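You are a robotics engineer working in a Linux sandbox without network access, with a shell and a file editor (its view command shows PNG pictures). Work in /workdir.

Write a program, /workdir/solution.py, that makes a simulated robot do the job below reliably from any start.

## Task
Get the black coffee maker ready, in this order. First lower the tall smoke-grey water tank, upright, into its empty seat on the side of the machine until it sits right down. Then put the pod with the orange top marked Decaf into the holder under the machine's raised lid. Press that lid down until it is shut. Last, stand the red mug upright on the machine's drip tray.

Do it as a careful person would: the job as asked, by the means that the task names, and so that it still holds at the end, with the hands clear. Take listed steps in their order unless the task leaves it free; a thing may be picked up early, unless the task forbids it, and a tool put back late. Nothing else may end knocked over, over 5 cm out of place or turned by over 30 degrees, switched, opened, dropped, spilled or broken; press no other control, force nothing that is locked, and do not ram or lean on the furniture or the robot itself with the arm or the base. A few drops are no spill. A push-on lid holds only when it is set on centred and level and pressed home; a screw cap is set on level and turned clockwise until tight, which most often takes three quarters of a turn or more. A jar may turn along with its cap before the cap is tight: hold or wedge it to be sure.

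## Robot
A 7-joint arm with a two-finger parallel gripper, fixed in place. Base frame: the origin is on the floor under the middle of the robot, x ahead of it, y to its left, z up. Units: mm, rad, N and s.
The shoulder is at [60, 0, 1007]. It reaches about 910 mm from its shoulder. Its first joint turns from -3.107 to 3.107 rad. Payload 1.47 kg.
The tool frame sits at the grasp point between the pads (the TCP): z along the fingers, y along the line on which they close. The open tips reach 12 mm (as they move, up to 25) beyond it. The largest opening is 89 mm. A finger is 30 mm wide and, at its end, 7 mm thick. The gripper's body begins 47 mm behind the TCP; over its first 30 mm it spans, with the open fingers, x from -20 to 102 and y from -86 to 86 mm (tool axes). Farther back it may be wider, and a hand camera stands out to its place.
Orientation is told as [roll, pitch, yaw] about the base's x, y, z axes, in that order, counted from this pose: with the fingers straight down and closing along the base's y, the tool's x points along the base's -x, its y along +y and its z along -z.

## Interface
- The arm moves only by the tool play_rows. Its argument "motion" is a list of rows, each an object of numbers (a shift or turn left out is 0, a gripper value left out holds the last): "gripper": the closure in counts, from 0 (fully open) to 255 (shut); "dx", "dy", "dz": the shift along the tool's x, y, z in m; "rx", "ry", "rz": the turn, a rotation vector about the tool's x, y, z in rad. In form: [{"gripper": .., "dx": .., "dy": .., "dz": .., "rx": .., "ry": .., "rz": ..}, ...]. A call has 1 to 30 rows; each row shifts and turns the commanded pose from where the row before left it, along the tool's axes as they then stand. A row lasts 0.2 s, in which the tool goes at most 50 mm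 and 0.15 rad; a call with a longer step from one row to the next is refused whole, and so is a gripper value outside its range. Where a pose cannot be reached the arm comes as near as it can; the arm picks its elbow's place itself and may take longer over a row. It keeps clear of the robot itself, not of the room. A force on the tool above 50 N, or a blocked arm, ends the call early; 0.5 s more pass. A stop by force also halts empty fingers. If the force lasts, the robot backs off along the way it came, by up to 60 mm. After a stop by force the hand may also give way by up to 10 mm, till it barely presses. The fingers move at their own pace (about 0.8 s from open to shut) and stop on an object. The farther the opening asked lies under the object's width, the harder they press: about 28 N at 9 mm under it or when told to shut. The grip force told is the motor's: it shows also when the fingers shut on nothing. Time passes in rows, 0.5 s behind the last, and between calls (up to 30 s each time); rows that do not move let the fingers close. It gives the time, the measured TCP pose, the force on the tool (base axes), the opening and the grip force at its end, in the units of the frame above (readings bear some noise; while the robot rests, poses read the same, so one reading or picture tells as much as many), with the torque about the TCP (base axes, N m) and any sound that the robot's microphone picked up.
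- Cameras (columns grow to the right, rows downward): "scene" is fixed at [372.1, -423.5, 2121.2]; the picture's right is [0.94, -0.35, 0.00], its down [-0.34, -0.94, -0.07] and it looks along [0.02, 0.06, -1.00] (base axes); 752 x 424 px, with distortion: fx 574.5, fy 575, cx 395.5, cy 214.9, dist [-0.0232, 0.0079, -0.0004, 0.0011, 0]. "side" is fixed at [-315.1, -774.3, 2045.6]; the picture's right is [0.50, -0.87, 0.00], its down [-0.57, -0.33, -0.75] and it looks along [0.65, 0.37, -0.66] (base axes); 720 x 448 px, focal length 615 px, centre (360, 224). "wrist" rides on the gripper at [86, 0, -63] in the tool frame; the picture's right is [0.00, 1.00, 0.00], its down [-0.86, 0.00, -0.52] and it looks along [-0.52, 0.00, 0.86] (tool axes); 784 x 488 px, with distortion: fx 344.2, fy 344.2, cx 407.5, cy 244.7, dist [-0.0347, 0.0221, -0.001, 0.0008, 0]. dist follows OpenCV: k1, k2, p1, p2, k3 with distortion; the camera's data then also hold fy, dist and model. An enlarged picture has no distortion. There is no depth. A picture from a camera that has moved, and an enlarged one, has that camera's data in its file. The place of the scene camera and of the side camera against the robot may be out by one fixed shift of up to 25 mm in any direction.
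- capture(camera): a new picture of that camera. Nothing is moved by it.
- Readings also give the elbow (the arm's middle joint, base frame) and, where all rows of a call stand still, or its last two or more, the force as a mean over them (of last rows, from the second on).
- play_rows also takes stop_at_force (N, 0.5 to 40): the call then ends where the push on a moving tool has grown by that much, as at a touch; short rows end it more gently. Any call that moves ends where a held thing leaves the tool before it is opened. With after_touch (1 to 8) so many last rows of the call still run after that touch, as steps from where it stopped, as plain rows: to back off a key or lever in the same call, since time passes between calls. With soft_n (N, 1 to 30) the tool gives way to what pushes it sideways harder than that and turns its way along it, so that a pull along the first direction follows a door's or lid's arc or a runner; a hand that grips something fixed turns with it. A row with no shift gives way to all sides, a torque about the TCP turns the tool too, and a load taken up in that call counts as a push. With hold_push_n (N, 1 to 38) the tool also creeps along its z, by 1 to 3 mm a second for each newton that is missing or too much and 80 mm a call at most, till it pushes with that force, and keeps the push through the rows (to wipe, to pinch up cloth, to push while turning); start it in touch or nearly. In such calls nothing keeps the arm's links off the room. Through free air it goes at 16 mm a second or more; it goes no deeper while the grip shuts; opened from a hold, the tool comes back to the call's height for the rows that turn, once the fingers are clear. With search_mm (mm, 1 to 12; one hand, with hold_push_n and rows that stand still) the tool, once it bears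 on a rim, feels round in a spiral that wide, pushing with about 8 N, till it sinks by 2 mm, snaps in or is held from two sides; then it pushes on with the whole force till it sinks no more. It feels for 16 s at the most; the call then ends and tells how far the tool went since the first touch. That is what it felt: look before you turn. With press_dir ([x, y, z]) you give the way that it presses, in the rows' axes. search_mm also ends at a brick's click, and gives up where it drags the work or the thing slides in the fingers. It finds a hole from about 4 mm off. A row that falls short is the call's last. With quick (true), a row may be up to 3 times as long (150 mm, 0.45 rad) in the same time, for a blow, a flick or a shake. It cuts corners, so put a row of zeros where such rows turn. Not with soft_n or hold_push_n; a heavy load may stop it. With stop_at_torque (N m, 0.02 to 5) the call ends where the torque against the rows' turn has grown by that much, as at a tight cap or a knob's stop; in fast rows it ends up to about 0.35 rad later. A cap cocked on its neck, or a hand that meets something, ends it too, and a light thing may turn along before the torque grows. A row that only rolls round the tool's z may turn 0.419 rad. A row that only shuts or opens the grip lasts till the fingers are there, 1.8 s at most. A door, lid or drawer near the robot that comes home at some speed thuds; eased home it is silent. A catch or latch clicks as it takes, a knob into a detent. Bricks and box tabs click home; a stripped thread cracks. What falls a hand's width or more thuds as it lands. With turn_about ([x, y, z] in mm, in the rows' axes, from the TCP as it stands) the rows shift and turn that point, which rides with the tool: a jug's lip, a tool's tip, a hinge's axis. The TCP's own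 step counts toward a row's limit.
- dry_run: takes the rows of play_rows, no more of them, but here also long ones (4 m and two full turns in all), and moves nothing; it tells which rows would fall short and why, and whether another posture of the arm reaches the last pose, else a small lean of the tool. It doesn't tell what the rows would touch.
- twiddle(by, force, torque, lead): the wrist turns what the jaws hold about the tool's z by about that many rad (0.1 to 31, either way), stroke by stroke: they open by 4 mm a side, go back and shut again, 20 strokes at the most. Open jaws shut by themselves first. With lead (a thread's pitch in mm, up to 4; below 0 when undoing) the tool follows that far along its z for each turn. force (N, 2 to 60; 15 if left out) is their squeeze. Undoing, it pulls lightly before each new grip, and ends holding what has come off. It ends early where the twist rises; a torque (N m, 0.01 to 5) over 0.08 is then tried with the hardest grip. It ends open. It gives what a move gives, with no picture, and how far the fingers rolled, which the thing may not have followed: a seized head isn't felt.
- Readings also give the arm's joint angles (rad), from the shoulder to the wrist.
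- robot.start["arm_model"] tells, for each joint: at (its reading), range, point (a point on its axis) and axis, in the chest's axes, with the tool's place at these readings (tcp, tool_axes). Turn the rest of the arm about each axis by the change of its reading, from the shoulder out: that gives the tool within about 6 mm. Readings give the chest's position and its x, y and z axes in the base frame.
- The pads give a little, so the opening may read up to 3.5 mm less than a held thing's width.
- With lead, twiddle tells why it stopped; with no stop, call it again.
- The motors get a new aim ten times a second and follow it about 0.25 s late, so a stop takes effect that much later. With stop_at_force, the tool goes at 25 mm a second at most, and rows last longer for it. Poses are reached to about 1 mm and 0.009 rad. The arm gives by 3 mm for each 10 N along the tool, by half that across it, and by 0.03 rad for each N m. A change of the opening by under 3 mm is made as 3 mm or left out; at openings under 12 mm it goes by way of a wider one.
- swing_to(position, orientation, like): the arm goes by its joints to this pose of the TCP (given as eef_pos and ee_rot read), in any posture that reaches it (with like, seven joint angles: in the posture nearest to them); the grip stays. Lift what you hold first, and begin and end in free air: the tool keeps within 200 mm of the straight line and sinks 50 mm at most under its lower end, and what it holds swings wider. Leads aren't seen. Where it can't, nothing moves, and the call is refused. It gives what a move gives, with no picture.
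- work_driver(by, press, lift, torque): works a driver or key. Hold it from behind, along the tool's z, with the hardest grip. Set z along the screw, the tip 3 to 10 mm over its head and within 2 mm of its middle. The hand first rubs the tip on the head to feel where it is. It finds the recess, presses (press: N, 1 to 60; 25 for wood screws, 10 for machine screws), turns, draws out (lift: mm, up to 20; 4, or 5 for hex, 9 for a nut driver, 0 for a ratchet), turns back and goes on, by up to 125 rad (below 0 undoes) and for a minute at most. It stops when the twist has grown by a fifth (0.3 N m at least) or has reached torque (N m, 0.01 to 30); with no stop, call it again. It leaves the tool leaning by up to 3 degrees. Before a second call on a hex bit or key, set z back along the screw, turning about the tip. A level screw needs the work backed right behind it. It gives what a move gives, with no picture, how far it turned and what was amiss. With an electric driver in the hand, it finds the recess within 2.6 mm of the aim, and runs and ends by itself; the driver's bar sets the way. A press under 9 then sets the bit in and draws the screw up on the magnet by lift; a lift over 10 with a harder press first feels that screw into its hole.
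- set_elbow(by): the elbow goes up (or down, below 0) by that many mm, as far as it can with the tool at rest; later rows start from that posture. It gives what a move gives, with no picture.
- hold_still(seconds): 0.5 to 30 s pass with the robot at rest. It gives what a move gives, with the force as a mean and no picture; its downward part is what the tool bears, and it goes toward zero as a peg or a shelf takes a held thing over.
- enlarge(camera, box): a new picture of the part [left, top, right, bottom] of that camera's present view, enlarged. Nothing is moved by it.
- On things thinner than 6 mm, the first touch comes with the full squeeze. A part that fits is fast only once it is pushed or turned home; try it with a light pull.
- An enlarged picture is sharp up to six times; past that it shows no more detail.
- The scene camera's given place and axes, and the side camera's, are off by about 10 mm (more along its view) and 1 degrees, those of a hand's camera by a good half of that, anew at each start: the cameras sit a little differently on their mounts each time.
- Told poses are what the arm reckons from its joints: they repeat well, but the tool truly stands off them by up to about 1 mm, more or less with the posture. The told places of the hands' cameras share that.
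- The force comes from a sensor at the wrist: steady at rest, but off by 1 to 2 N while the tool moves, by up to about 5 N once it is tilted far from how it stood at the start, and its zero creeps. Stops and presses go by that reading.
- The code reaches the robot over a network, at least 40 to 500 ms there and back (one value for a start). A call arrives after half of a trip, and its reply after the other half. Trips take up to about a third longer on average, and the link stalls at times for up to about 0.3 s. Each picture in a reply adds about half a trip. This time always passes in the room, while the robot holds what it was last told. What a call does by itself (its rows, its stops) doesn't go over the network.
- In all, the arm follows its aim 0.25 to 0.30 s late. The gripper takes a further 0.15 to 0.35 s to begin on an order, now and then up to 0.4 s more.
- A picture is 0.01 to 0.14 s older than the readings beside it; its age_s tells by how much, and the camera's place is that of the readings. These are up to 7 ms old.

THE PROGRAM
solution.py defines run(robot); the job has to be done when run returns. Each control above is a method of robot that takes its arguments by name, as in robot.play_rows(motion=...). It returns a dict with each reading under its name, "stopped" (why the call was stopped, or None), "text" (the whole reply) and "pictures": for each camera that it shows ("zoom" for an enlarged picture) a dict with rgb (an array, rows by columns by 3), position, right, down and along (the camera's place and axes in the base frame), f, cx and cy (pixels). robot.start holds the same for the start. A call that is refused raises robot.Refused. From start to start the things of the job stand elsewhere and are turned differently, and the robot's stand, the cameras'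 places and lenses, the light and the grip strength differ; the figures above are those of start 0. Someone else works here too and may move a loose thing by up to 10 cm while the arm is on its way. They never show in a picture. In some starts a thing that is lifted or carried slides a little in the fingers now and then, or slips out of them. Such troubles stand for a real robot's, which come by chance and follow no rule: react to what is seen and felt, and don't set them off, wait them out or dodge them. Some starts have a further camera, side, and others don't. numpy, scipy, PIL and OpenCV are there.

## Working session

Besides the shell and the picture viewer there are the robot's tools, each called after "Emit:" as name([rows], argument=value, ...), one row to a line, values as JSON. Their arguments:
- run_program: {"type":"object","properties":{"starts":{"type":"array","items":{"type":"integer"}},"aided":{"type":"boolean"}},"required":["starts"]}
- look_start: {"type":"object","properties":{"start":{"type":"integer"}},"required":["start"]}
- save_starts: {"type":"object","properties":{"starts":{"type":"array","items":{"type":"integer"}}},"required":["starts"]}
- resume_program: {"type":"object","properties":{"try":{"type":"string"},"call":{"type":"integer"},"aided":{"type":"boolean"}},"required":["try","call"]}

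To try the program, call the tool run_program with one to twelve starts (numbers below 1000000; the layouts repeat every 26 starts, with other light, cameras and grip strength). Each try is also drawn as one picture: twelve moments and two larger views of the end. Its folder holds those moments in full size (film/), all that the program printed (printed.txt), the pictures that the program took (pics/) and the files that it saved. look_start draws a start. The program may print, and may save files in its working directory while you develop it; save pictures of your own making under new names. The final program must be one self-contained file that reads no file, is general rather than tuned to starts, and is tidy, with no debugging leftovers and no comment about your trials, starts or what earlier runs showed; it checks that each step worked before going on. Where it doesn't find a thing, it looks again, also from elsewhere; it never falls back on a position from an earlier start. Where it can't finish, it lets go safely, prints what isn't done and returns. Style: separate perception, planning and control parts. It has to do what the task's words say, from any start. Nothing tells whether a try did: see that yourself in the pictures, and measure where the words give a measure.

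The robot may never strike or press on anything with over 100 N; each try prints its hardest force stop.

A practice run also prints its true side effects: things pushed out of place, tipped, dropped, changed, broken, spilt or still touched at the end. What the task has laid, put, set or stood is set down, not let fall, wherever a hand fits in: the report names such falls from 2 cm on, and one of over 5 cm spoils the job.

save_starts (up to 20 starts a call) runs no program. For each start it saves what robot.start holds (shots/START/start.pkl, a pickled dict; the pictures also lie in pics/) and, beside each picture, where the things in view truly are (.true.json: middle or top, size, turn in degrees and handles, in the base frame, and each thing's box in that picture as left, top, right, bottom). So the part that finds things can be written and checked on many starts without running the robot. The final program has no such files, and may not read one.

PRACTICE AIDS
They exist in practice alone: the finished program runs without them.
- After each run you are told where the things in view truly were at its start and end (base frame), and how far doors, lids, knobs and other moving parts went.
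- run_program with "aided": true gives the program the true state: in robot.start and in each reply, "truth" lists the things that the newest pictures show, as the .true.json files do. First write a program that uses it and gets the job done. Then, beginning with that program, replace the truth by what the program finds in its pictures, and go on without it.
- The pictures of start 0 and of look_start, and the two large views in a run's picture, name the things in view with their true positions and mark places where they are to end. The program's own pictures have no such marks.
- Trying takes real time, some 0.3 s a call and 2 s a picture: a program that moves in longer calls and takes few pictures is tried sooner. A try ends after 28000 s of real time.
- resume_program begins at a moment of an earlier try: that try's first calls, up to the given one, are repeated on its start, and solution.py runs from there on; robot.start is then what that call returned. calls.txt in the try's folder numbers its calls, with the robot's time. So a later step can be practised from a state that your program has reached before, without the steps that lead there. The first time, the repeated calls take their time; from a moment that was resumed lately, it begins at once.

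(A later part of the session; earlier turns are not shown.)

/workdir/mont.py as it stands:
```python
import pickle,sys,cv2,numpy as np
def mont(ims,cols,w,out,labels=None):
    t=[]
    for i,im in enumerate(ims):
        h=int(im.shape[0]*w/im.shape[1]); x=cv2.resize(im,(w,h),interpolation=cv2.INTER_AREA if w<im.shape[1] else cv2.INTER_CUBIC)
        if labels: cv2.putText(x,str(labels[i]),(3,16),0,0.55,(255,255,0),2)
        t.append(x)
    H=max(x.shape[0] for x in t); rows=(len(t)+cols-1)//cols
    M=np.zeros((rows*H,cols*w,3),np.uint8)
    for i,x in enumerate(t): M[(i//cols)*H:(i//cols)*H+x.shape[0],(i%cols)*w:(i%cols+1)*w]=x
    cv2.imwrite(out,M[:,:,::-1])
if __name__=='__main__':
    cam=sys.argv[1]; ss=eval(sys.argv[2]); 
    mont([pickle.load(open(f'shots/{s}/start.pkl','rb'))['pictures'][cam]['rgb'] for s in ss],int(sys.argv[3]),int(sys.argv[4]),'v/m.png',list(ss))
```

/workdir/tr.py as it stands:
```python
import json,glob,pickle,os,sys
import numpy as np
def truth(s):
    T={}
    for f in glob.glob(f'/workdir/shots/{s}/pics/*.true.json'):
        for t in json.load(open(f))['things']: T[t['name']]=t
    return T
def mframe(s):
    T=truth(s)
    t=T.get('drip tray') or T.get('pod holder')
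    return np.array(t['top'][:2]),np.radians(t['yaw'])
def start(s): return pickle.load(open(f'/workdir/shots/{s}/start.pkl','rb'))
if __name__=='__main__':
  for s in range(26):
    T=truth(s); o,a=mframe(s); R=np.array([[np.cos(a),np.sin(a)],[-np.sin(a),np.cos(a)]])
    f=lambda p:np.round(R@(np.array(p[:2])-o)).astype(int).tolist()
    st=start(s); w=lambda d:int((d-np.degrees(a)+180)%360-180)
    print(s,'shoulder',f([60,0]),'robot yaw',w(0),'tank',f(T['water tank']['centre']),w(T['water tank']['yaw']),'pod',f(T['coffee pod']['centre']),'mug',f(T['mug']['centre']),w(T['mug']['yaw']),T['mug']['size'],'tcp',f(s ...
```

Emit:
look_start(start=18)

```text
t: 0.0
eef_pos: [318.4, -63.8, 1230.0]
ee_rot: [0.002, 0.0, -0.002]
force: [0.0, 0.0, 0.0]
wrist_torque: [0.0, 0.0, 0.0]
gripper_width: 88.7
grasp_force: 0.0
joint angles: [-1.681, -0.855, 0.565, 1.7, 0.506, 2.152, 2.152]
elbow: [109.0, 188.0, 1233.0]
chest position: [0.3, -0.1, 1007.0]
chest axes: [[1.0, 0.0, 0.0], [0.0, 1.0, 0.0], [0.0, 0.0, 1.0]]
pictures: runs/003_start18/pics/000_scene.png, runs/003_start18/pics/000_wrist.png, runs/003_start18/pics/000_side.png
```

View /workdir/runs/003_start18/pics/000_side.png

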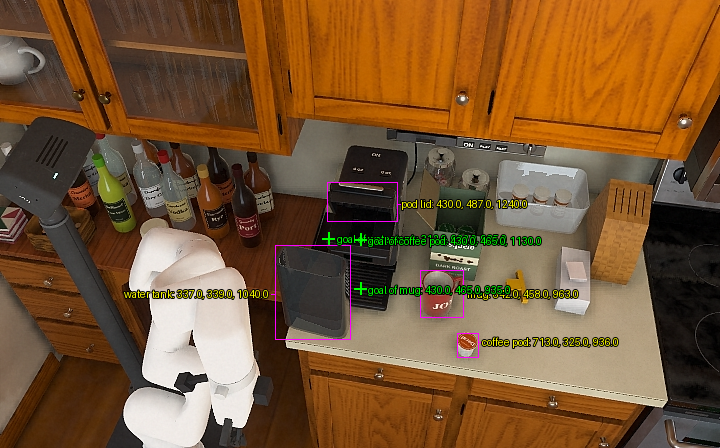

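```bash
cd /workdir; cat > kin.py <<'E'
import numpy as np
from scipy.spatial.transform import Rotation as Rot
R0=np.diag([-1.,1,-1])
def rpy2R(r): return Rot.from_euler('xyz',r).as_matrix()@R0
def R2rpy(R): return Rot.from_matrix(R@R0).as_euler('xyz')
DH=[(0,0,0),(0,-np.pi/2,0),(0,np.pi/2,293),(52.5,np.pi/2,0),(77.5,np.pi/2,342.5),(0,np.pi/2,0),(76,-np.pi/2,97)]
def frames(q,sh=(60,0,1007)):
    T=np.eye(4);T[:3,3]=sh;out=[]
    for (a,al,d),t in zip(DH,q):
        ca,sa,c,s=np.cos(al),np.sin(al),np.cos(t),np.sin(t)
        T=T@np.array([[c,-s,0,a],[s*ca,c*ca,-sa,-sa*d],[s*sa,c*sa,ca,ca*d],[0,0,0,1]]);out.append(T)
    return out
E
python3 -c "
from kin import *; from tr import *
np.set_printoptions(precision=3,suppress=True)
for s in [0,1,12,18]:
    st=start(s);m=st['arm_model'];F=frames(m['at'])
    print([ (F[i][:3,3]-[0,0,1007]-m['point'][i]).round(1).tolist() for i in range(7)])
    print([ round(float(F[i][:3,2]@m['axis'][i]),4) for i in range(7)])
    print(F[6][:3,:3].T@rpy2R(st['ee_rot']),F[6][:3,:3].T@(st['eef_pos']-F[6][:3,3]))
    w=st['pictures']['wrist'];R=rpy2R(st['ee_rot']);print(R.T@(w['position']-st['eef_pos']),R.T@w['along'],w['f'],w['cx'],w['cy'],w['dist'],w['rgb'].shape)
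for s in range(40):
    st=start(s);print(s,[(k,v['rgb'].shape[:2],v['f'],v.get('model')) for k,v in st['pictures'].items()])
"
```

```text
[[0.0, 0.0, 0.0], [0.0, 0.0, 0.0], [-0.1, 0.0, 0.0], [-0.0, -0.0, 0.0], [-76.8, 44.1, 88.4], [-76.8, 44.1, 88.4], [-48.3, 38.0, 120.8]]
[1.0, 1.0, 1.0, -1.0, 0.9365, 0.9985, 0.9378]
[[ 0.944 -0.072  0.321]
 [ 0.029  0.991  0.134]
 [-0.327 -0.117  0.938]] [ 43.297  -2.249 274.059]
[ 85.329   0.603 -63.431] [-0.517  0.001  0.856] 344.2 407.5 244.7 [-0.035  0.022 -0.001  0.001  0.   ] (488, 784, 3)
[[0.0, 0.0, 0.0], [0.0, 0.0, 0.0], [0.1, 0.0, -0.0], [-0.0, 0.0, -0.0], [-66.6, -58.2, 74.7], [-66.6, -58.2, 74.7], [-40.3, -53.8, 102.9]]
[1.0, 1.0, 1.0, -1.0, 0.9457, 0.995, 0.9498]
[[ 0.956  0.111  0.272]
 [-0.07   0.985 -0.156]
 [-0.285  0.13   0.95 ]] [ 35.761  16.487 258.418]
[ 86.528  -1.    -63.727] [-0.519 -0.001  0.855] 344.2 407.5 244.7 [-0.035  0.022 -0.001  0.001  0.   ] (488, 784, 3)
[[0.0, 0.0, 0.0], [0.0, 0.0, 0.0], [-0.1, 0.0, 0.0], [0.0, 0.0, 0.0], [-0.2, 60.8, -62.1], [-0.2, 60.8, -62.1], [-17.6, 47.0, -76.0]]
[1.0, 1.0, 1.0, -1.0, 0.9694, 0.9916, 0.976]
[[ 0.986 -0.103 -0.128]
 [ 0.125  0.976  0.177]
 [ 0.107 -0.191  0.976]] [-21.744 -34.897  79.027]
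[ 85.898   0.972 -63.4  ] [-0.516 -0.001  0.857] 344.2 407.5 244.7 [-0.035  0.022 -0.001  0.001  0.   ] (488, 784, 3)
[[0.0, 0.0, 0.0], [0.0, 0.0, 0.0], [0.0, 0.1, -0.1], [0.0, -0.0, 0.0], [-2.1, 78.4, 45.2], [-2.1, 78.4, 45.2], [11.2, 63.5, 64.6]]
[1.0, 1.0, 1.0, -1.0, 0.9668, 0.9922, 0.9722]
[[ 0.992 -0.111  0.054]
 [ 0.096  0.969  0.228]
 [-0.078 -0.221  0.972]] [ 29.592 -11.877 221.479]
[ 87.501   0.452 -63.499] [-0.518  0.     0.855] 344.2 407.5 244.7 [-0.035  0.022 -0.001  0.001  0.   ] (488, 784, 3)
0 [('scene', (424, 752), 574.5, 'radial'), ('wrist', (488, 784), 344.2, 'radial'), ('side', (448, 720), 615.4, None)]
1 [('scene', (424, 752), 574.5, 'radial'), ('wrist', (488, 784), 344.2, 'radial'), ('side', (448, 720), 531.2, None)]
2 [('scene', (424, 752), 574.5, 'radial'), ('wrist', (488, 784), 344.2, 'radial'), ('side', (448, 720), 615.4, None)]
3 [('scene', (424, 752), 574.5, 'radial'), ('wrist', (488, 784), 344.2, 'radial'), ('side', (448, 720), 509.4, None)]
4 [('scene', (424, 752), 552.3, 'radial'), ('wrist', (488, 784), 344.2, 'radial'), ('side', (448, 720), 541.2, None)]
5 [('scene', (424, 752), 574.5, 'radial'), ('wrist', (488, 784), 344.2, 'radial'), ('side', (448, 720), 615.4, None)]
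6 [('scene', (424, 752), 574.5, 'radial'), ('wrist', (488, 784), 344.2, 'radial'), ('side', (448, 720), 448.7, None)]
7 [('scene', (424, 752), 574.5, 'radial'), ('wrist', (488, 784), 344.2, 'radial'), ('side', (448, 720), 615.4, None)]
8 [('scene', (424, 752), 574.5, 'radial'), ('wrist', (488, 784), 344.2, 'radial'), ('side', (448, 720), 421.2, None)]
9 [('scene', (424, 752), 574.5, 'radial'), ('wrist', (488, 784), 344.2, 'radial'), ('side', (448, 720), 555.3, None)]
10 [('scene', (424, 752), 473.8, 'radial'), ('wrist', (488, 784), 344.2, 'radial'), ('side', (448, 720), 611.6, None)]
11 [('scene', (424, 752), 574.5, 'radial'), ('wrist', (488, 784), 344.2, 'radial'), ('side', (448, 720), 518.8, None)]
12 [('scene', (424, 752), 497.8, 'radial'), ('wrist', (488, 784), 344.2, 'radial'), ('side', (448, 720), 615.4, None)]
13 [('scene', (424, 752), 574.5, 'radial'), ('wrist', (488, 784), 344.2, 'radial'), ('side', (448, 720), 615.4, None)]
14 [('scene', (424, 752), 574.5, 'radial'), ('wrist', (488, 784), 344.2, 'radial'), ('side', (448, 720), 464.4, None)]
15 [('scene', (424, 752), 574.5, 'radial'), ('wrist', (488, 784), 344.2, 'radial'), ('side', (448, 720), 615.4, None)]
16 [('scene', (424, 752), 574.5, 'radial'), ('wrist', (488, 784), 344.2, 'radial'), ('side', (448, 720), 615.4, None)]
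17 [('scene', (424, 752), 547.4, 'radial'), ('wrist', (488, 784), 344.2, 'radial'), ('side', (448, 720), 587.3, None)]
18 [('scene', (424, 752), 574.5, 'radial'), ('wrist', (488, 784), 344.2, 'radial'), ('side', (448, 720), 615.4, None)]
19 [('scene', (424, 752), 421.9, 'radial'), ('wrist', (488, 784), 344.2, 'radial'), ('side', (448, 720), 565.3, None)]
20 [('scene', (424, 752), 574.5, 'radial'), ('wrist', (488, 784), 344.2, 'radial'), ('side', (448, 720), 615.4, None)]
21 [('scene', (424, 752), 574.5, 'radial'), ('wrist', (488, 784), 344.2, 'radial'), ('side', (448, 720), 476.6, None)]
22 [('scene', (424, 752), 573.8, 'radial'), ('wrist', (488, 784), 344.2, 'radial'), ('side', (448, 720), 480.5, None)]
23 [('scene', (424, 752), 574.5, 'radial'), ('wrist', (488, 784), 344.2, 'radial'), ('side', (448, 720), 530.8, None)]
24 [('scene', (424, 752), 548.7, 'radial'), ('wrist', (488, 784), 344.2, 'radial'), ('side', (448, 720), 615.4, None)]
25 [('scene', (424, 752), 574.5, 'radial'), ('wrist', (488, 784), 344.2, 'radial'), ('side', (448, 720), 451.7, None)]
26 [('scene', (424, 752), 550.4, 'radial'), ('wrist', (488, 784), 344.2, 'radial'), ('side', (448, 720), 615.4, None)]
27 [('scene', (424, 752), 574.5, 'radial'), ('wrist', (488, 784), 344.2, 'radial'), ('side', (448, 720), 615.4, None)]
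28 [('scene', (424, 752), 574.5, 'radial'), ('wrist', (488, 784), 344.2, 'radial'), ('side', (448, 720), 567.8, None)]
29 [('scene', (424, 752), 574.5, 'radial'), ('wrist', (488, 784), 344.2, 'radial'), ('side', (448, 720), 615.4, None)]
30 [('scene', (424, 752), 462.1, 'radial'), ('wrist', (488, 784), 344.2, 'radial'), ('side', (448, 720), 615.4, None)]
31 [('scene', (424, 752), 574.5, 'radial'), ('wrist', (488, 784), 344.2, 'radial'), ('side', (448, 720), 615.4, None)]
32 [('scene', (424, 752), 574.5, 'radial'), ('wrist', (488, 784), 344.2, 'radial'), ('side', (448, 720), 615.4, None)]
33 [('scene', (424, 752), 574.5, 'radial'), ('wrist', (488, 784), 344.2, 'radial'), ('side', (448, 720), 591.6, None)]
34 [('scene', (424, 752), 535.0, 'radial'), ('wrist', (488, 784), 344.2, 'radial'), ('side', (448, 720), 615.4, None)]
35 [('scene', (424, 752), 574.5, 'radial'), ('wrist', (488, 784), 344.2, 'radial'), ('side', (448, 720), 547.8, None)]
36 [('scene', (424, 752), 574.5, 'radial'), ('wrist', (488, 784), 344.2, 'radial'), ('side', (448, 720), 369.2, None)]
37 [('scene', (424, 752), 574.5, 'radial'), ('wrist', (488, 784), 344.2, 'radial'), ('side', (448, 720), 615.4, None)]
38 [('scene', (424, 752), 574.5, 'radial'), ('wrist', (488, 784), 344.2, 'radial'), ('side', (448, 720), 615.4, None)]
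39 [('scene', (424, 752), 553.0, 'radial'), ('wrist', (488, 784), 344.2, 'radial'), ('side', (448, 720), 615.4, None)]
```

```bash
cd /workdir; sed -i 's/for (a,al,d),t in zip(DH,q):/q=list(q);q[3]=np.pi-q[3]\n    for (a,al,d),t in zip(DH,q):/' kin.py
python3 -c "
from kin import *; from tr import *
np.set_printoptions(precision=3,suppress=True)
for s in [0,1,12,18]:
    st=start(s);m=st['arm_model'];F=frames(m['at'])
    print([ (F[i][:3,3]-[0,0,1007]-m['point'][i]).round(1).tolist() for i in range(7)])
    print([ round(float(F[i][:3,2]@m['axis'][i]),4) for i in range(7)])
    print(F[6][:3,:3].T@rpy2R(st['ee_rot']),F[6][:3,:3].T@(st['eef_pos']-F[6][:3,3]))
"
cat > solution.py <<'E'
import pickle, numpy as np
def proj(p,X):
    d=np.array(X)-p['position']; z=d@p['along']
    return p['cx']+p['f']*(d@p['right'])/z, p['cy']+p['f']*(d@p['down'])/z, z
def run(robot):
    T={t['name']:t for t in robot.start['truth']}
    o=np.array(T['drip tray']['top'][:2]); a=np.radians(T['drip tray']['yaw'])
    W=lambda x,y,z:[o[0]+x*np.cos(a)-y*np.sin(a),o[1]+x*np.sin(a)+y*np.cos(a),z]
    out=[]
    for cam in ['scene','side']:
        p=robot.start['pictures'][cam]
        for X,half in [(W(-20,60,1100),300),(W(0,10,1170),130)]:
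            u,v,z=proj(p,X); h=half*p['f']/z
            H,Wd=p['rgb'].shape[:2]
            r=robot.enlarge(camera=cam,box=[int(max(0,u-h)),int(max(0,v-h)),int(min(Wd,u+h)),int(min(H,v+h))])
            print(r['text']); z=r['pictures']['zoom']; print({k:(v if k!='rgb' else v.shape) for k,v in z.items()})
            out.append(z)
    pickle.dump(out,open('zooms.pkl','wb'))
    r=robot.dry_run(motion=[{'dz':-0.1},{'dx':-0.9}]); print(r)
E
```

```text
[[0.0, 0.0, 0.0], [0.0, 0.0, 0.0], [-0.1, 0.0, 0.0], [-0.0, -0.0, 0.0], [-0.1, 0.0, 0.0], [-0.1, 0.0, 0.0], [0.0, 0.0, 0.1]]
[1.0, 1.0, 1.0, -1.0, 1.0, 1.0, 1.0]
[[ 1.    -0.     0.001]
 [ 0.     1.    -0.001]
 [-0.001  0.001  1.   ]] [ -0.036   0.091 149.877]
[[0.0, 0.0, 0.0], [0.0, 0.0, 0.0], [0.1, 0.0, -0.0], [-0.0, 0.0, -0.0], [-0.0, 0.1, -0.0], [-0.0, 0.1, -0.0], [0.0, 0.1, -0.1]]
[1.0, 1.0, 1.0, -1.0, 1.0, 1.0, 1.0]
[[ 1.     0.001  0.   ]
 [-0.001  1.     0.   ]
 [-0.    -0.     1.   ]] [ -0.052  -0.136 149.743]
[[0.0, 0.0, 0.0], [0.0, 0.0, 0.0], [-0.1, 0.0, 0.0], [0.0, 0.0, 0.0], [0.0, 0.0, 0.0], [0.0, 0.0, 0.0], [0.0, -0.0, -0.1]]
[1.0, 1.0, 1.0, -1.0, 1.0, 1.0, 1.0]
[[ 1.     0.001 -0.001]
 [-0.001  1.     0.001]
 [ 0.001 -0.001  1.   ]] [  0.069   0.262 149.634]
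[[0.0, 0.0, 0.0], [0.0, 0.0, 0.0], [0.0, 0.1, -0.1], [0.0, -0.0, 0.0], [0.0, -0.0, 0.0], [0.0, -0.0, 0.0], [0.0, 0.0, 0.0]]
[1.0, 1.0, 1.0, -1.0, 1.0, 1.0, 1.0]
[[ 1.  0.  0.]
 [-0.  1.  0.]
 [-0. -0.  1.]] [ -0.022  -0.009 149.845]
```

Emit:
run_program(starts=[14,8], aided=true)

```text
start 14: the program ran to its end; ended at 2 s after 5 calls; force stops 0; side effects: none; picture: runs/004_start14/film.png
truly, at the start (base frame, mm): water tank middle [220.0, 390.0, 1040.0], turned 0.0 degrees; water tank seat top [212.0, 622.0, 935.0], turned 0.0 degrees; coffee pod middle [319.0, 350.0, 936.0], turned -40.0 degrees; pod holder top [330.0, 465.0, 1130.0], turned 0.0 degrees; pod lid middle [330.0, 487.0, 1240.0], turned to 61.9 degrees (shut 0.0, open 75.0); mug middle [542.0, 388.0, 963.0], turned 165.0 degrees; drip tray top [330.0, 465.0, 935.0], turned 0.0 degrees
truly, at the end (base frame, mm): water tank middle [220.0, 390.0, 1040.0], turned 0.0 degrees; water tank seat top [212.0, 622.0, 935.0], turned 0.0 degrees; coffee pod middle [319.0, 350.0, 936.0], turned -40.0 degrees; pod holder top [330.0, 465.0, 1130.0], turned 0.0 degrees; pod lid middle [330.0, 487.0, 1240.0], turned to 61.9 degrees (shut 0.0, open 75.0); mug middle [542.0, 388.0, 963.0], turned 165.0 degrees; drip tray top [330.0, 465.0, 935.0], turned 0.0 degrees
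truly, parts that move: pod lid turns from 0 (shut) to 75 (open) degrees: 61.9 at the start, 61.9 to 61.9 on the way, 61.9 at the end
1.32 times; it has an f, cx and cy of its own
{'position': array([  86.3,  352.4, 2152.7]), 'right': array([ 0.346 , -0.9382,  0.    ]), 'down': array([-0.9228, -0.3403, -0.1808]), 'along': array([ 0.1696,  0.0626, -0.9835]), 'f': 756.5, 'cx': 436.5, 'cy': 263.0, 'age_s': 0.119, 'rgb': (421, 752, 3)}
2.86 times; it has an f, cx and cy of its own
{'position': array([  86.3,  352.4, 2152.7]), 'right': array([ 0.346 , -0.9382,  0.    ]), 'down': array([-0.9228, -0.3403, -0.1808]), 'along': array([ 0.1696,  0.0626, -0.9835]), 'f': 1642.4, 'cx': 427.6, 'cy': 354.5, 'age_s': 0.104, 'rgb': (421, 752, 3)}
1.72 times; it has an f, cx and cy of its own
{'position': array([1071.4,   15.2, 1727.3]), 'right': array([0.2763, 0.9611, 0.    ]), 'down': array([ 0.5009, -0.144 , -0.8534]), 'along': array([-0.8202,  0.2358, -0.5212]), 'f': 800.1, 'cx': 151.5, 'cy': 165.4, 'age_s': 0.115, 'rgb': (448, 720, 3)}
3.73 times; it has an f, cx and cy of its own
{'position': array([1071.4,   15.2, 1727.3]), 'right': array([0.2763, 0.9611, 0.    ]), 'down': array([ 0.5009, -0.144 , -0.8534]), 'along': array([-0.8202,  0.2358, -0.5212]), 'f': 1733.6, 'cx': -46.9, 'cy': 160.5, 'age_s': 0.12, 'rgb': (448, 720, 3)}
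{'stopped': None, 'text': 'would fall short: row 2 (row 2: the arm is stretched; short by 780.0 mm and 0.0 rad; no clear posture reaches the last pose from here)', 'would fall short': 'row 2 (row 2: the arm is stretched; short by 780.0 mm and 0.0 rad; no clear posture reaches the last pose from here)', 'truth': [{'name': 'water tank', 'centre': [220.0, 390.0, 1040.0], 'size': [68.0, 163.0, 250.0], 'yaw': 0.0, 'tilt': 0, 'foot_top_z': [915.0, 1165.0]}, {'name': 'water tank seat', 'top': [212.0, 622.0, 935.0], 'size': [72.0, 170.0], 'yaw': 0.0}, {'name': 'coffee pod', 'centre': [319.0, 350.0, 936.0], 'size': [47.0, 45.0, 43.0], 'yaw': -40.0, 'tilt': 0, 'foot_top_z': [915.0, 958.0]}, {'name': 'pod holder', 'top': [330.0, 465.0, 1130.0], 'size': [54.0, 54.0], 'yaw': 0.0}, {'name': 'pod lid', 'centre': [330.0, 487.0, 1240.0], 'handles': [[330.0, 455.0, 1300.0]], 'moves': 'turns', 'axis': [-1.0, 0.0, 0.0], 'pivot': [325.0, 516.0, 1193.0], 'now': 61.9, 'shut_open': [0.0, 75.0]}, {'name': 'mug', 'centre': [542.0, 388.0, 963.0], 'size': [118.0, 82.0, 96.0], 'yaw': 165.0, 'tilt': 0, 'foot_top_z': [915.0, 1011.0]}, {'name': 'drip tray', 'top': [330.0, 465.0, 935.0], 'size': [110.0, 110.0], 'yaw': 0.0}], 'pictures': {}}

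start 8: the program ran to its end; ended at 2 s after 5 calls; force stops 0; side effects: none; picture: runs/004_start8/film.png
truly, at the start (base frame, mm): water tank middle [440.0, -270.0, 1040.0], turned -90.0 degrees; water tank seat top [672.0, -262.0, 935.0], turned -90.0 degrees; coffee pod middle [482.0, -531.0, 936.0], turned -123.0 degrees; pod lid middle [537.0, -380.0, 1240.0], turned to 61.9 degrees (shut 0.0, open 75.0); mug middle [389.0, -677.0, 963.0], turned 152.0 degrees; drip tray top [515.0, -380.0, 935.0], turned -90.0 degrees
truly, at the end (base frame, mm): water tank middle [440.0, -270.0, 1040.0], turned -90.0 degrees; water tank seat top [672.0, -262.0, 935.0], turned -90.0 degrees; coffee pod middle [482.0, -531.0, 936.0], turned -123.0 degrees; pod lid middle [537.0, -380.0, 1240.0], turned to 61.9 degrees (shut 0.0, open 75.0); mug middle [389.0, -677.0, 963.0], turned 152.0 degrees; drip tray top [515.0, -380.0, 935.0], turned -90.0 degrees
truly, parts that move: pod lid turns from 0 (shut) to 75 (open) degrees: 61.9 at the start, 61.9 to 61.9 on the way, 61.9 at the end
1.36 times; it has an f, cx and cy of its own
{'position': array([ 369.8, -416.6, 2175. ]), 'right': array([ 0.2697, -0.9629,  0.    ]), 'down': array([-0.9596, -0.2688, -0.0834]), 'along': array([ 0.0803,  0.0225, -0.9965]), 'f': 781.9, 'cx': 376.2, 'cy': 293.5, 'age_s': 0.03, 'rgb': (421, 752, 3)}
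2.84 times; it has an f, cx and cy of its own
{'position': array([ 369.8, -416.6, 2175. ]), 'right': array([ 0.2697, -0.9629,  0.    ]), 'down': array([-0.9596, -0.2688, -0.0834]), 'along': array([ 0.0803,  0.0225, -0.9965]), 'f': 1631.9, 'cx': 367.5, 'cy': 332.1, 'age_s': 0.017, 'rgb': (421, 752, 3)}
1.78 times; it has an f, cx and cy of its own
{'position': array([-264.3, -830.7, 1404.3]), 'right': array([ 0.5685, -0.8227,  0.    ]), 'down': array([-0.1749, -0.1209, -0.9771]), 'along': array([ 0.8039,  0.5555, -0.2126]), 'f': 748.9, 'cx': 293.3, 'cy': 154.7, 'age_s': 0.017, 'rgb': (448, 720, 3)}
3.83 times; it has an f, cx and cy of its own
{'position': array([-264.3, -830.7, 1404.3]), 'right': array([ 0.5685, -0.8227,  0.    ]), 'down': array([-0.1749, -0.1209, -0.9771]), 'along': array([ 0.8039,  0.5555, -0.2126]), 'f': 1613.0, 'cx': 227.9, 'cy': 164.6, 'age_s': 0.031, 'rgb': (448, 720, 3)}
{'stopped': None, 'text': 'would fall short: row 2 (row 2: the arm is stretched; short by 774.0 mm and 0.0 rad; no clear posture reaches the last pose from here)', 'would fall short': 'row 2 (row 2: the arm is stretched; short by 774.0 mm and 0.0 rad; no clear posture reaches the last pose from here)', 'truth': [{'name': 'water tank', 'centre': [440.0, -270.0, 1040.0], 'size': [68.0, 163.0, 250.0], 'yaw': -90.0, 'tilt': 0, 'foot_top_z': [915.0, 1165.0]}, {'name': 'water tank seat', 'top': [672.0, -262.0, 935.0], 'size': [72.0, 170.0], 'yaw': -90.0}, {'name': 'coffee pod', 'centre': [482.0, -531.0, 936.0], 'size': [47.0, 45.0, 43.0], 'yaw': -123.0, 'tilt': 0, 'foot_top_z': [915.0, 958.0]}, {'name': 'pod lid', 'centre': [537.0, -380.0, 1240.0], 'handles': [[505.0, -380.0, 1300.0]], 'moves': 'turns', 'axis': [0.0, 1.0, 0.0], 'pivot': [566.0, -375.0, 1193.0], 'now': 61.9, 'shut_open':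 [0.0, 75.0]}, {'name': 'mug', 'centre': [389.0, -677.0, 963.0], 'size': [118.0, 82.0, 96.0], 'yaw': 152.0, 'tilt': 0, 'foot_top_z': [915.0, 1011.0]}, {'name': 'drip tray', 'top': [515.0, -380.0, 935.0], 'size': [110.0, 110.0], 'yaw': -90.0}], 'pictures': {}}
```

```bash
cd /workdir; ls -R runs/004_start14 | head -40; python3 -c "
from mont import *
a=pickle.load(open('runs/004_start14/zooms.pkl','rb'));b=pickle.load(open('runs/004_start8/zooms.pkl','rb'))
g=lambda x:(255*(x/255.)**0.6).astype(np.uint8)
mont([g(z['rgb']) for z in [a[2],a[3],b[2],b[3],a[0],b[1]]],2,900,'v/m.png')"
```

```text
runs/004_start14:
calls.txt
film
film.png
pics
printed.txt
solution.py
zooms.pkl

runs/004_start14/film:
00_0s.png
01_0s.png
02_0s.png
03_0s.png
04_0s.png
05_0s.png
06_2s.png
07_2s.png
08_2s.png
09_2s.png
10_2s.png
11_2s.png

runs/004_start14/pics:
000_scene.json
000_scene.png
000_side.json
000_side.png
000_wrist.json
000_wrist.png
001_zoom.json
001_zoom.png
002_zoom.json
002_zoom.png
003_zoom.json
003_zoom.png
004_zoom.json
004_zoom.png
```

View /workdir/v/m.png

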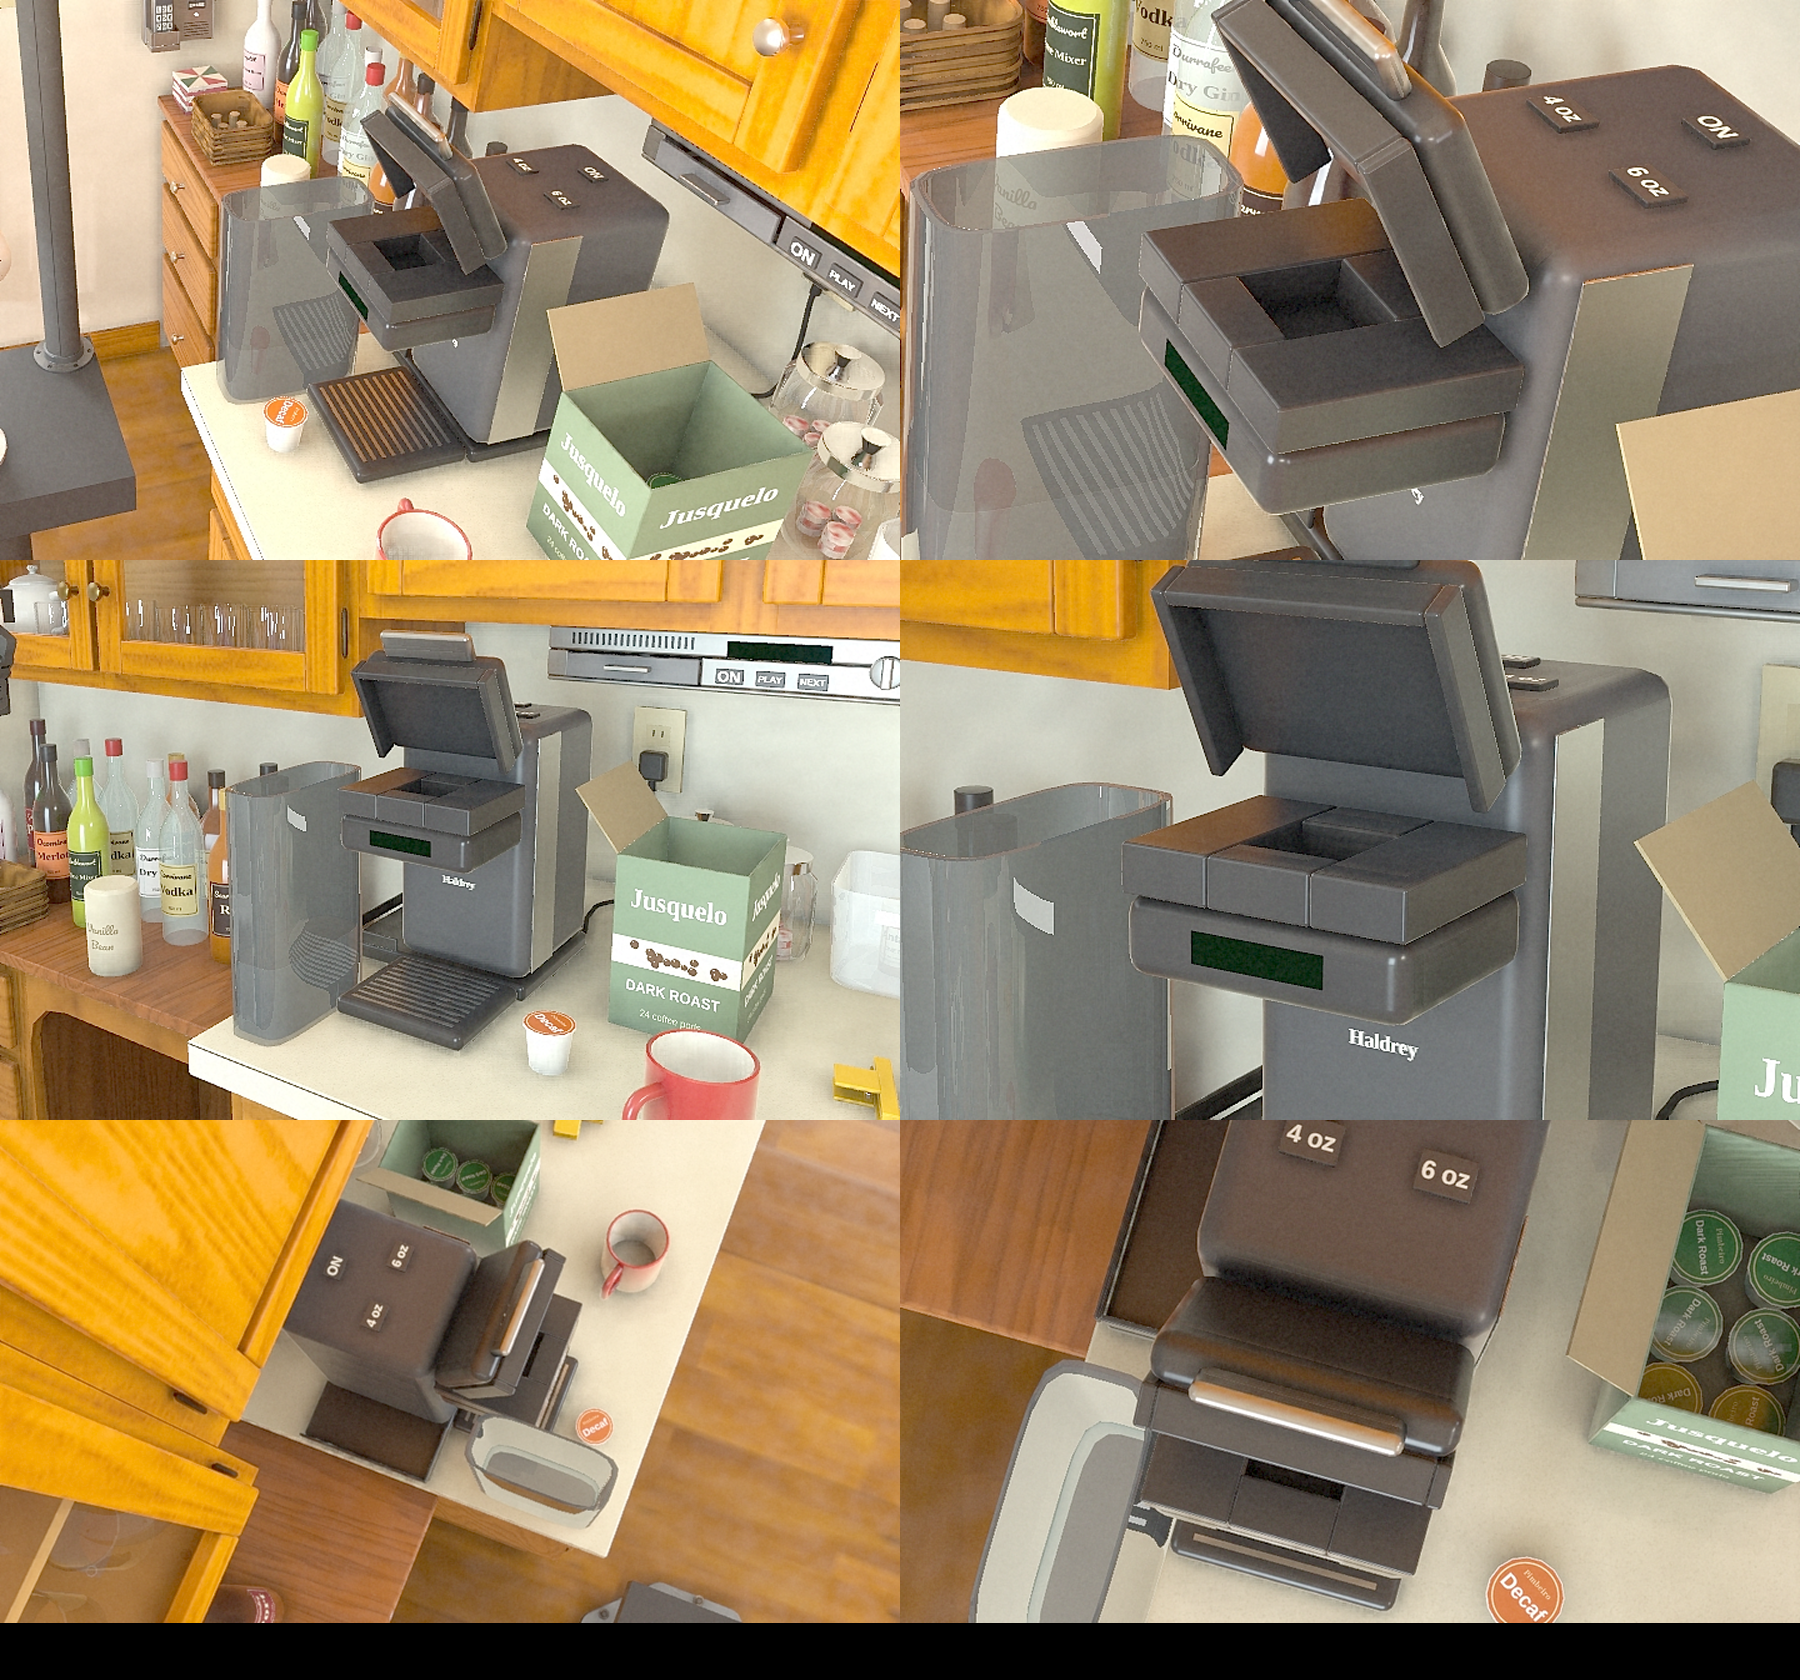

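```bash
cd /workdir; cat > cam.py <<'E'
import numpy as np, cv2
from scipy.spatial.transform import Rotation as Rot
class Cam:
    """picture in the machine frame"""
    def __init__(s,p,o=(0,0),a=0.):
        Rm=Rot.from_euler('z',-a).as_matrix()
        R=np.array([p['right'],p['down'],p['along']],float); U,_,V=np.linalg.svd(R); R=U@V
        s.R=R@Rm.T; s.c=Rm@(np.array(p['position'],float)-[o[0],o[1],0])
        s.K=np.array([[p['f'],0,p['cx']-.5],[0,p.get('fy',p['f']),p['cy']-.5],[0,0,1]])
        s.d=np.array(p.get('dist',[0]*5),float); s.rgb=p['rgb']
    def proj(s,X):
        Y=(np.atleast_2d(np.array(X,float))-s.c)@s.R.T; z=Y[:,2]; x=Y[:,0]/z;y=Y[:,1]/z
        r2=np.minimum(x*x+y*y,3);k1,k2,p1,p2,k3=s.d;g=1+k1*r2+k2*r2*r2
        xd=x*g+2*p1*x*y+p2*(r2+2*x*x);yd=y*g+p1*(r2+2*y*y)+2*p2*x*y
        return np.c_[s.K[0,0]*xd+s.K[0,2],s.K[1,1]*yd+s.K[1,2]],z
    def norm(s,uv): return cv2.undistortPoints(np.array(uv,float).reshape(-1,1,2),s.K,s.d).reshape(-1,2)
    def rays(s,uv):
        n=s.norm(uv); d=np.c_[n,np.ones(len(n))]@s.R; return d/np.linalg.norm(d,axis=1)[:,None]
    def hit(s,uv,axis,val):
        d=s.rays(uv); return s.c+d*((val-s.c[axis])/d[:,axis])[:,None]
def tri(obs):
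    A=np.zeros((3,3));b=np.zeros(3)
    for c,uv in obs:
        d=c.rays([uv])[0];M=np.eye(3)-np.outer(d,d);A+=M;b+=M@c.c
    return np.linalg.solve(A,b)
E
cat > sfm.py <<'E'
import pickle,numpy as np,cv2,itertools
from tr import *; from cam import *
from scipy.optimize import least_squares
from scipy.sparse import lil_matrix
cams=[];names=[]
for s in range(40):
    st=start(s);o,a=mframe(s)
    for k in ['scene','side']: cams.append(Cam(st['pictures'][k],o,a));names.append((s,k))
sift=cv2.SIFT_create(3000,contrastThreshold=0.02)
F=[]
for c in cams:
    g=cv2.cvtColor(c.rgb,cv2.COLOR_RGB2GRAY);kp,de=sift.detectAndCompute(g,None)
    uv=np.array([k.pt for k in kp])-.25;F.append((uv,np.sqrt(de/de.sum(1)[:,None]),c.rays(uv)))
par={}
def find(x):
    while par.setdefault(x,x)!=x: x=par[x]
    return x
for i,j in itertools.combinations(range(len(cams)),2):
    if cams[i].R[2]@cams[j].R[2]<0.8: continue
    S=F[i][1]@F[j][1].T;b=S.argmax(1);v=S.max(1);S2=S.copy();S2[np.arange(len(b)),b]=0
    ok=(np.sqrt(2-2*v+1e-6)<0.7*np.sqrt(2-2*S2.max(1)))&(S.argmax(0)[b]==np.arange(len(b)))
    a=np.nonzero(ok)[0];b=b[ok]
    if len(a)<20: continue
    E,m=cv2.findEssentialMat(cams[i].norm(F[i][0][a]),cams[j].norm(F[j][0][b]),np.eye(3),cv2.RANSAC,0.999,0.8/550)
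    if m is None or m.sum()<20: continue
    for x,y in zip(a[m[:,0]>0],b[m[:,0]>0]): par[find((i,x))]=find((j,y))
tr={}
for k in list(par): tr.setdefault(find(k),[]).append(k)
P=[];O=[]
for t in tr.values():
    if len(t)<4 or len({i for i,_ in t})<len(t): continue
    D=np.array([F[i][2][k] for i,k in t])
    if (D@D.T).min()>0.98: continue
    X=tri([(cams[i],F[i][0][k]) for i,k in t])
    e=[np.linalg.norm(cams[i].proj(X)[0][0]-F[i][0][k]) for i,k in t]
    if max(e)>30 or np.abs(X[:2]).max()>1500 or X[2]<850: continue
    for i,k in t: O.append((i,len(P),*cams[i].norm([F[i][0][k]])[0]))
    P.append(X)
O=np.array(O);P=np.array(P);ci=O[:,0].astype(int);pi=O[:,1].astype(int);n=len(cams);print(len(P),len(O))
R0=np.array([c.R for c in cams]);C0=np.array([c.c for c in cams]);f=np.array([c.K[0,0] for c in cams])
def res(x):
    d=x[:6*n].reshape(n,6);X=x[6*n:].reshape(-1,3)
    R=Rot.from_rotvec(d[:,:3]/1000).as_matrix()@R0
    Y=np.einsum('nij,nj->ni',R[ci],X[pi]-(C0+d[:,3:])[ci]);e=(Y[:,:2]/Y[:,2:]-O[:,2:])*f[ci,None]/.4
    return np.r_[e.ravel(),(d/15).ravel()]
S=lil_matrix((2*len(O)+6*n,6*n+P.size),dtype=int);r=np.arange(len(O))
for a in range(2):
    for b in range(6): S[2*r+a,6*ci+b]=1
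    for b in range(3): S[2*r+a,6*n+3*pi+b]=1
S[2*len(O)+np.arange(6*n),np.arange(6*n)]=1
s=least_squares(res,np.r_[np.zeros(6*n),P.ravel()],jac_sparsity=S,loss='soft_l1',max_nfev=150,x_scale='jac')
d=s.x[:6*n].reshape(n,6);print(np.median(np.abs(s.fun[:2*len(O)]))*.4, d[::2].std(0),d[1::2].std(0),d.mean(0),np.abs(d).max(0))
for i,c in enumerate(cams): c.R=Rot.from_rotvec(d[i,:3]/1000).as_matrix()@c.R;c.c=c.c+d[i,3:]
pickle.dump((dict(zip(names,cams)),s.x[6*n:].reshape(-1,3),np.bincount(ci,minlength=n)),open('sfm.pkl','wb'));print(np.bincount(ci,minlength=n))
E
time python3 sfm.py
```

```text
1715 17402
0.15610674976236308 [10.95715205  8.48566624  9.77119486  7.23713284  6.90709367 11.5950689 ] [4.00353058 6.0339583  5.23129146 5.74332644 6.83611572 4.96182721] [ 1.2841601   0.23925524  1.8394881  -0.12805868 -0.64573273  0.48633642] [26.22407372 20.70785316 21.97195413 21.68830045 16.50259791 25.78704182]
[ 53 311 204 273 192 181 153 277  53 386 165 526 241 279 182  61 115 198
 148 226  76 192 164 404 156 321  83 206 142  91 182 403 144 300 168 345
 196 359  69 309 125 330 172  73 105 358 201 346 137 467 149 186 119 546
 218 268 189 397  97 271 137 121 109 198 105 435 139 326 194 477 123 204
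 162 108 155 488  76 386 171   0]
real	0m36.372s
user	1m6.305s
sys	0m1.660s
```

```bash
cd /workdir; python3 -c "import matplotlib; print(matplotlib.__version__)"; cat > ortho.py <<'E'
import pickle,numpy as np,cv2
from cam import *
def ortho(cams,axis,val,ar,br,res=1.,gamma=.7,grid=50,each=False):
    a=np.arange(ar[0],ar[1],res);b=np.arange(br[1],br[0],-res);A,B=np.meshgrid(a,b)
    X=np.insert(np.stack([A.ravel(),B.ravel()],1),axis,val,axis=1);ims=[]
    for c in cams:
        uv,z=c.proj(X);m=uv.reshape(len(b),len(a),2).astype(np.float32)
        im=cv2.remap(c.rgb,m[...,0],m[...,1],cv2.INTER_CUBIC).astype(np.float32)
        H,W=c.rgb.shape[:2];im[(m[...,0]<0)|(m[...,0]>W-1)|(m[...,1]<0)|(m[...,1]>H-1)|(z.reshape(A.shape)<0)]=np.nan;ims.append(im)
    def fin(im):
        im=(255*(np.nan_to_num(im)/255)**gamma).astype(np.uint8)
        for x in range(int(np.ceil(ar[0]/grid))*grid,int(ar[1]),grid):
            u=int(round((x-ar[0])/res));cv2.line(im,(u,0),(u,8),(0,0,255),1);cv2.putText(im,str(x),(u-12,20),0,.36,(0,0,255),1)
            for y in range(int(np.ceil(br[0]/grid))*grid,int(br[1]),grid): cv2.circle(im,(u,int(round((br[1]-y)/res))),1,(0,255,255),-1)
        for y in range(int(np.ceil(br[0]/grid))*grid,int(br[1]),grid):
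            v=int(round((br[1]-y)/res));cv2.line(im,(0,v),(8,v),(0,0,255),1);cv2.putText(im,str(y),(10,v+4),0,.36,(0,0,255),1)
        return im
    return [fin(i) for i in ims] if each else fin(np.nanmedian(ims,0))
E
python3 -W ignore -c "
from ortho import *
C,P,n=pickle.load(open('sfm.pkl','rb'))
sc=[c for (k,c),m in zip(C.items(),n) if k[1]=='scene' and m>100]
im=ortho(sc,2,915,(-700,800),(-300,450),1.25)
cv2.imwrite('v/m1.png',im[...,::-1])
h=P[(P[:,2]>1340)&(P[:,0]>-150)&(P[:,0]<700)];print(np.percentile(h[:,1],[5,25,50,75,95]),len(h),np.percentile(h[:,2],[5,25,50]))
h=P[(P[:,2]>1300)&(P[:,0]<-200)];print(np.percentile(h[:,1],[5,25,50,75,95]),len(h))
"
```

```text
[173.52409672 177.44625807 183.09064295 183.59188513 185.06647668] 871 [1367.61461468 1432.81613845 1501.30110204]
[160.61257625 173.96608033 175.536289   187.39775897 214.56681154] 92Traceback (most recent call last):
  File "<string>", line 1, in <module>
    import matplotlib; print(matplotlib.__version__)
    ^^^^^^^^^^^^^^^^^
ModuleNotFoundError: No module named 'matplotlib'
```

View /workdir/v/m1.png

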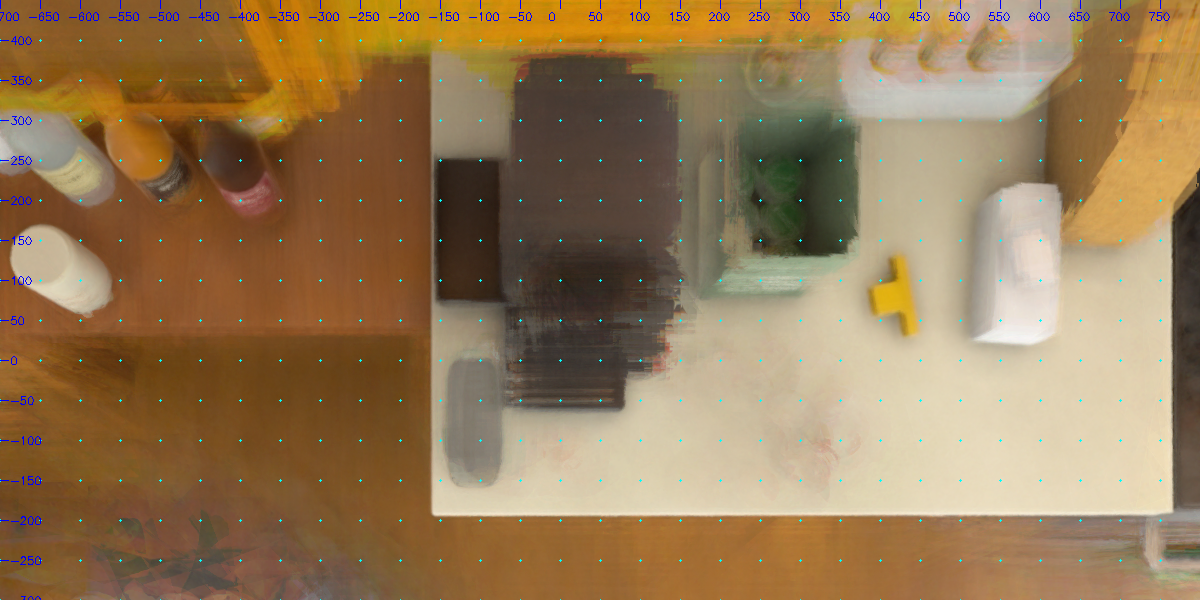

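```bash
cd /workdir; python3 -W ignore -c "
from ortho import *
C,P,n=pickle.load(open('sfm.pkl','rb'))
sc=[c for (k,c),m in zip(C.items(),n) if k[1]=='side' and m>100]
im=ortho(sc,1,175,(-700,800),(900,1650),1.25)
cv2.imwrite('v/m1.png',im[...,::-1])
h=P[(P[:,2]>1270)&(P[:,2]<1370)&(P[:,1]>100)];print(np.round(h[::4]).astype(int).tolist())
h=P[(P[:,2]>1330)&(P[:,1]<165)];print(np.round(h).astype(int).tolist())
"
```

```text
[[254, 195, 1342], [-670, 169, 1349], [39, 245, 1296], [-242, 188, 1281], [49, 230, 1292], [392, 175, 1365], [362, 212, 1288], [450, 176, 1361], [-313, 189, 1292], [-276, 175, 1331], [-301, 173, 1274], [-259, 173, 1336], [237, 196, 1348], [-686, 175, 1363], [312, 221, 1304], [121, 203, 1356], [178, 176, 1362], [-241, 190, 1279], [366, 215, 1297], [-269, 176, 1332], [-742, 172, 1349], [-230, 200, 1364], [46, 176, 1365], [273, 181, 1349], [303, 172, 1362], [-264, 181, 1281], [320, 174, 1364], [613, 174, 1367], [-676, 153, 1349], [278, 174, 1361], [257, 189, 1361], [284, 226, 1288], [246, 230, 1275], [263, 225, 1282]]
[[193, 154, 1459], [186, 156, 1448], [194, 158, 1457], [186, 157, 1461], [193, 158, 1457], [203, 157, 1452], [650, 157, 1458], [-485, -172, 1586], [196, 142, 1440], [188, 149, 1442], [-670, 157, 1347], [641, 155, 1455], [657, 157, 1447], [-676, 153, 1349], [-18, 152, 1449], [10, -55, 1363], [207, 161, 1390], [650, 157, 1458], [-741, 156, 1337], [189, 155, 1466]]
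```

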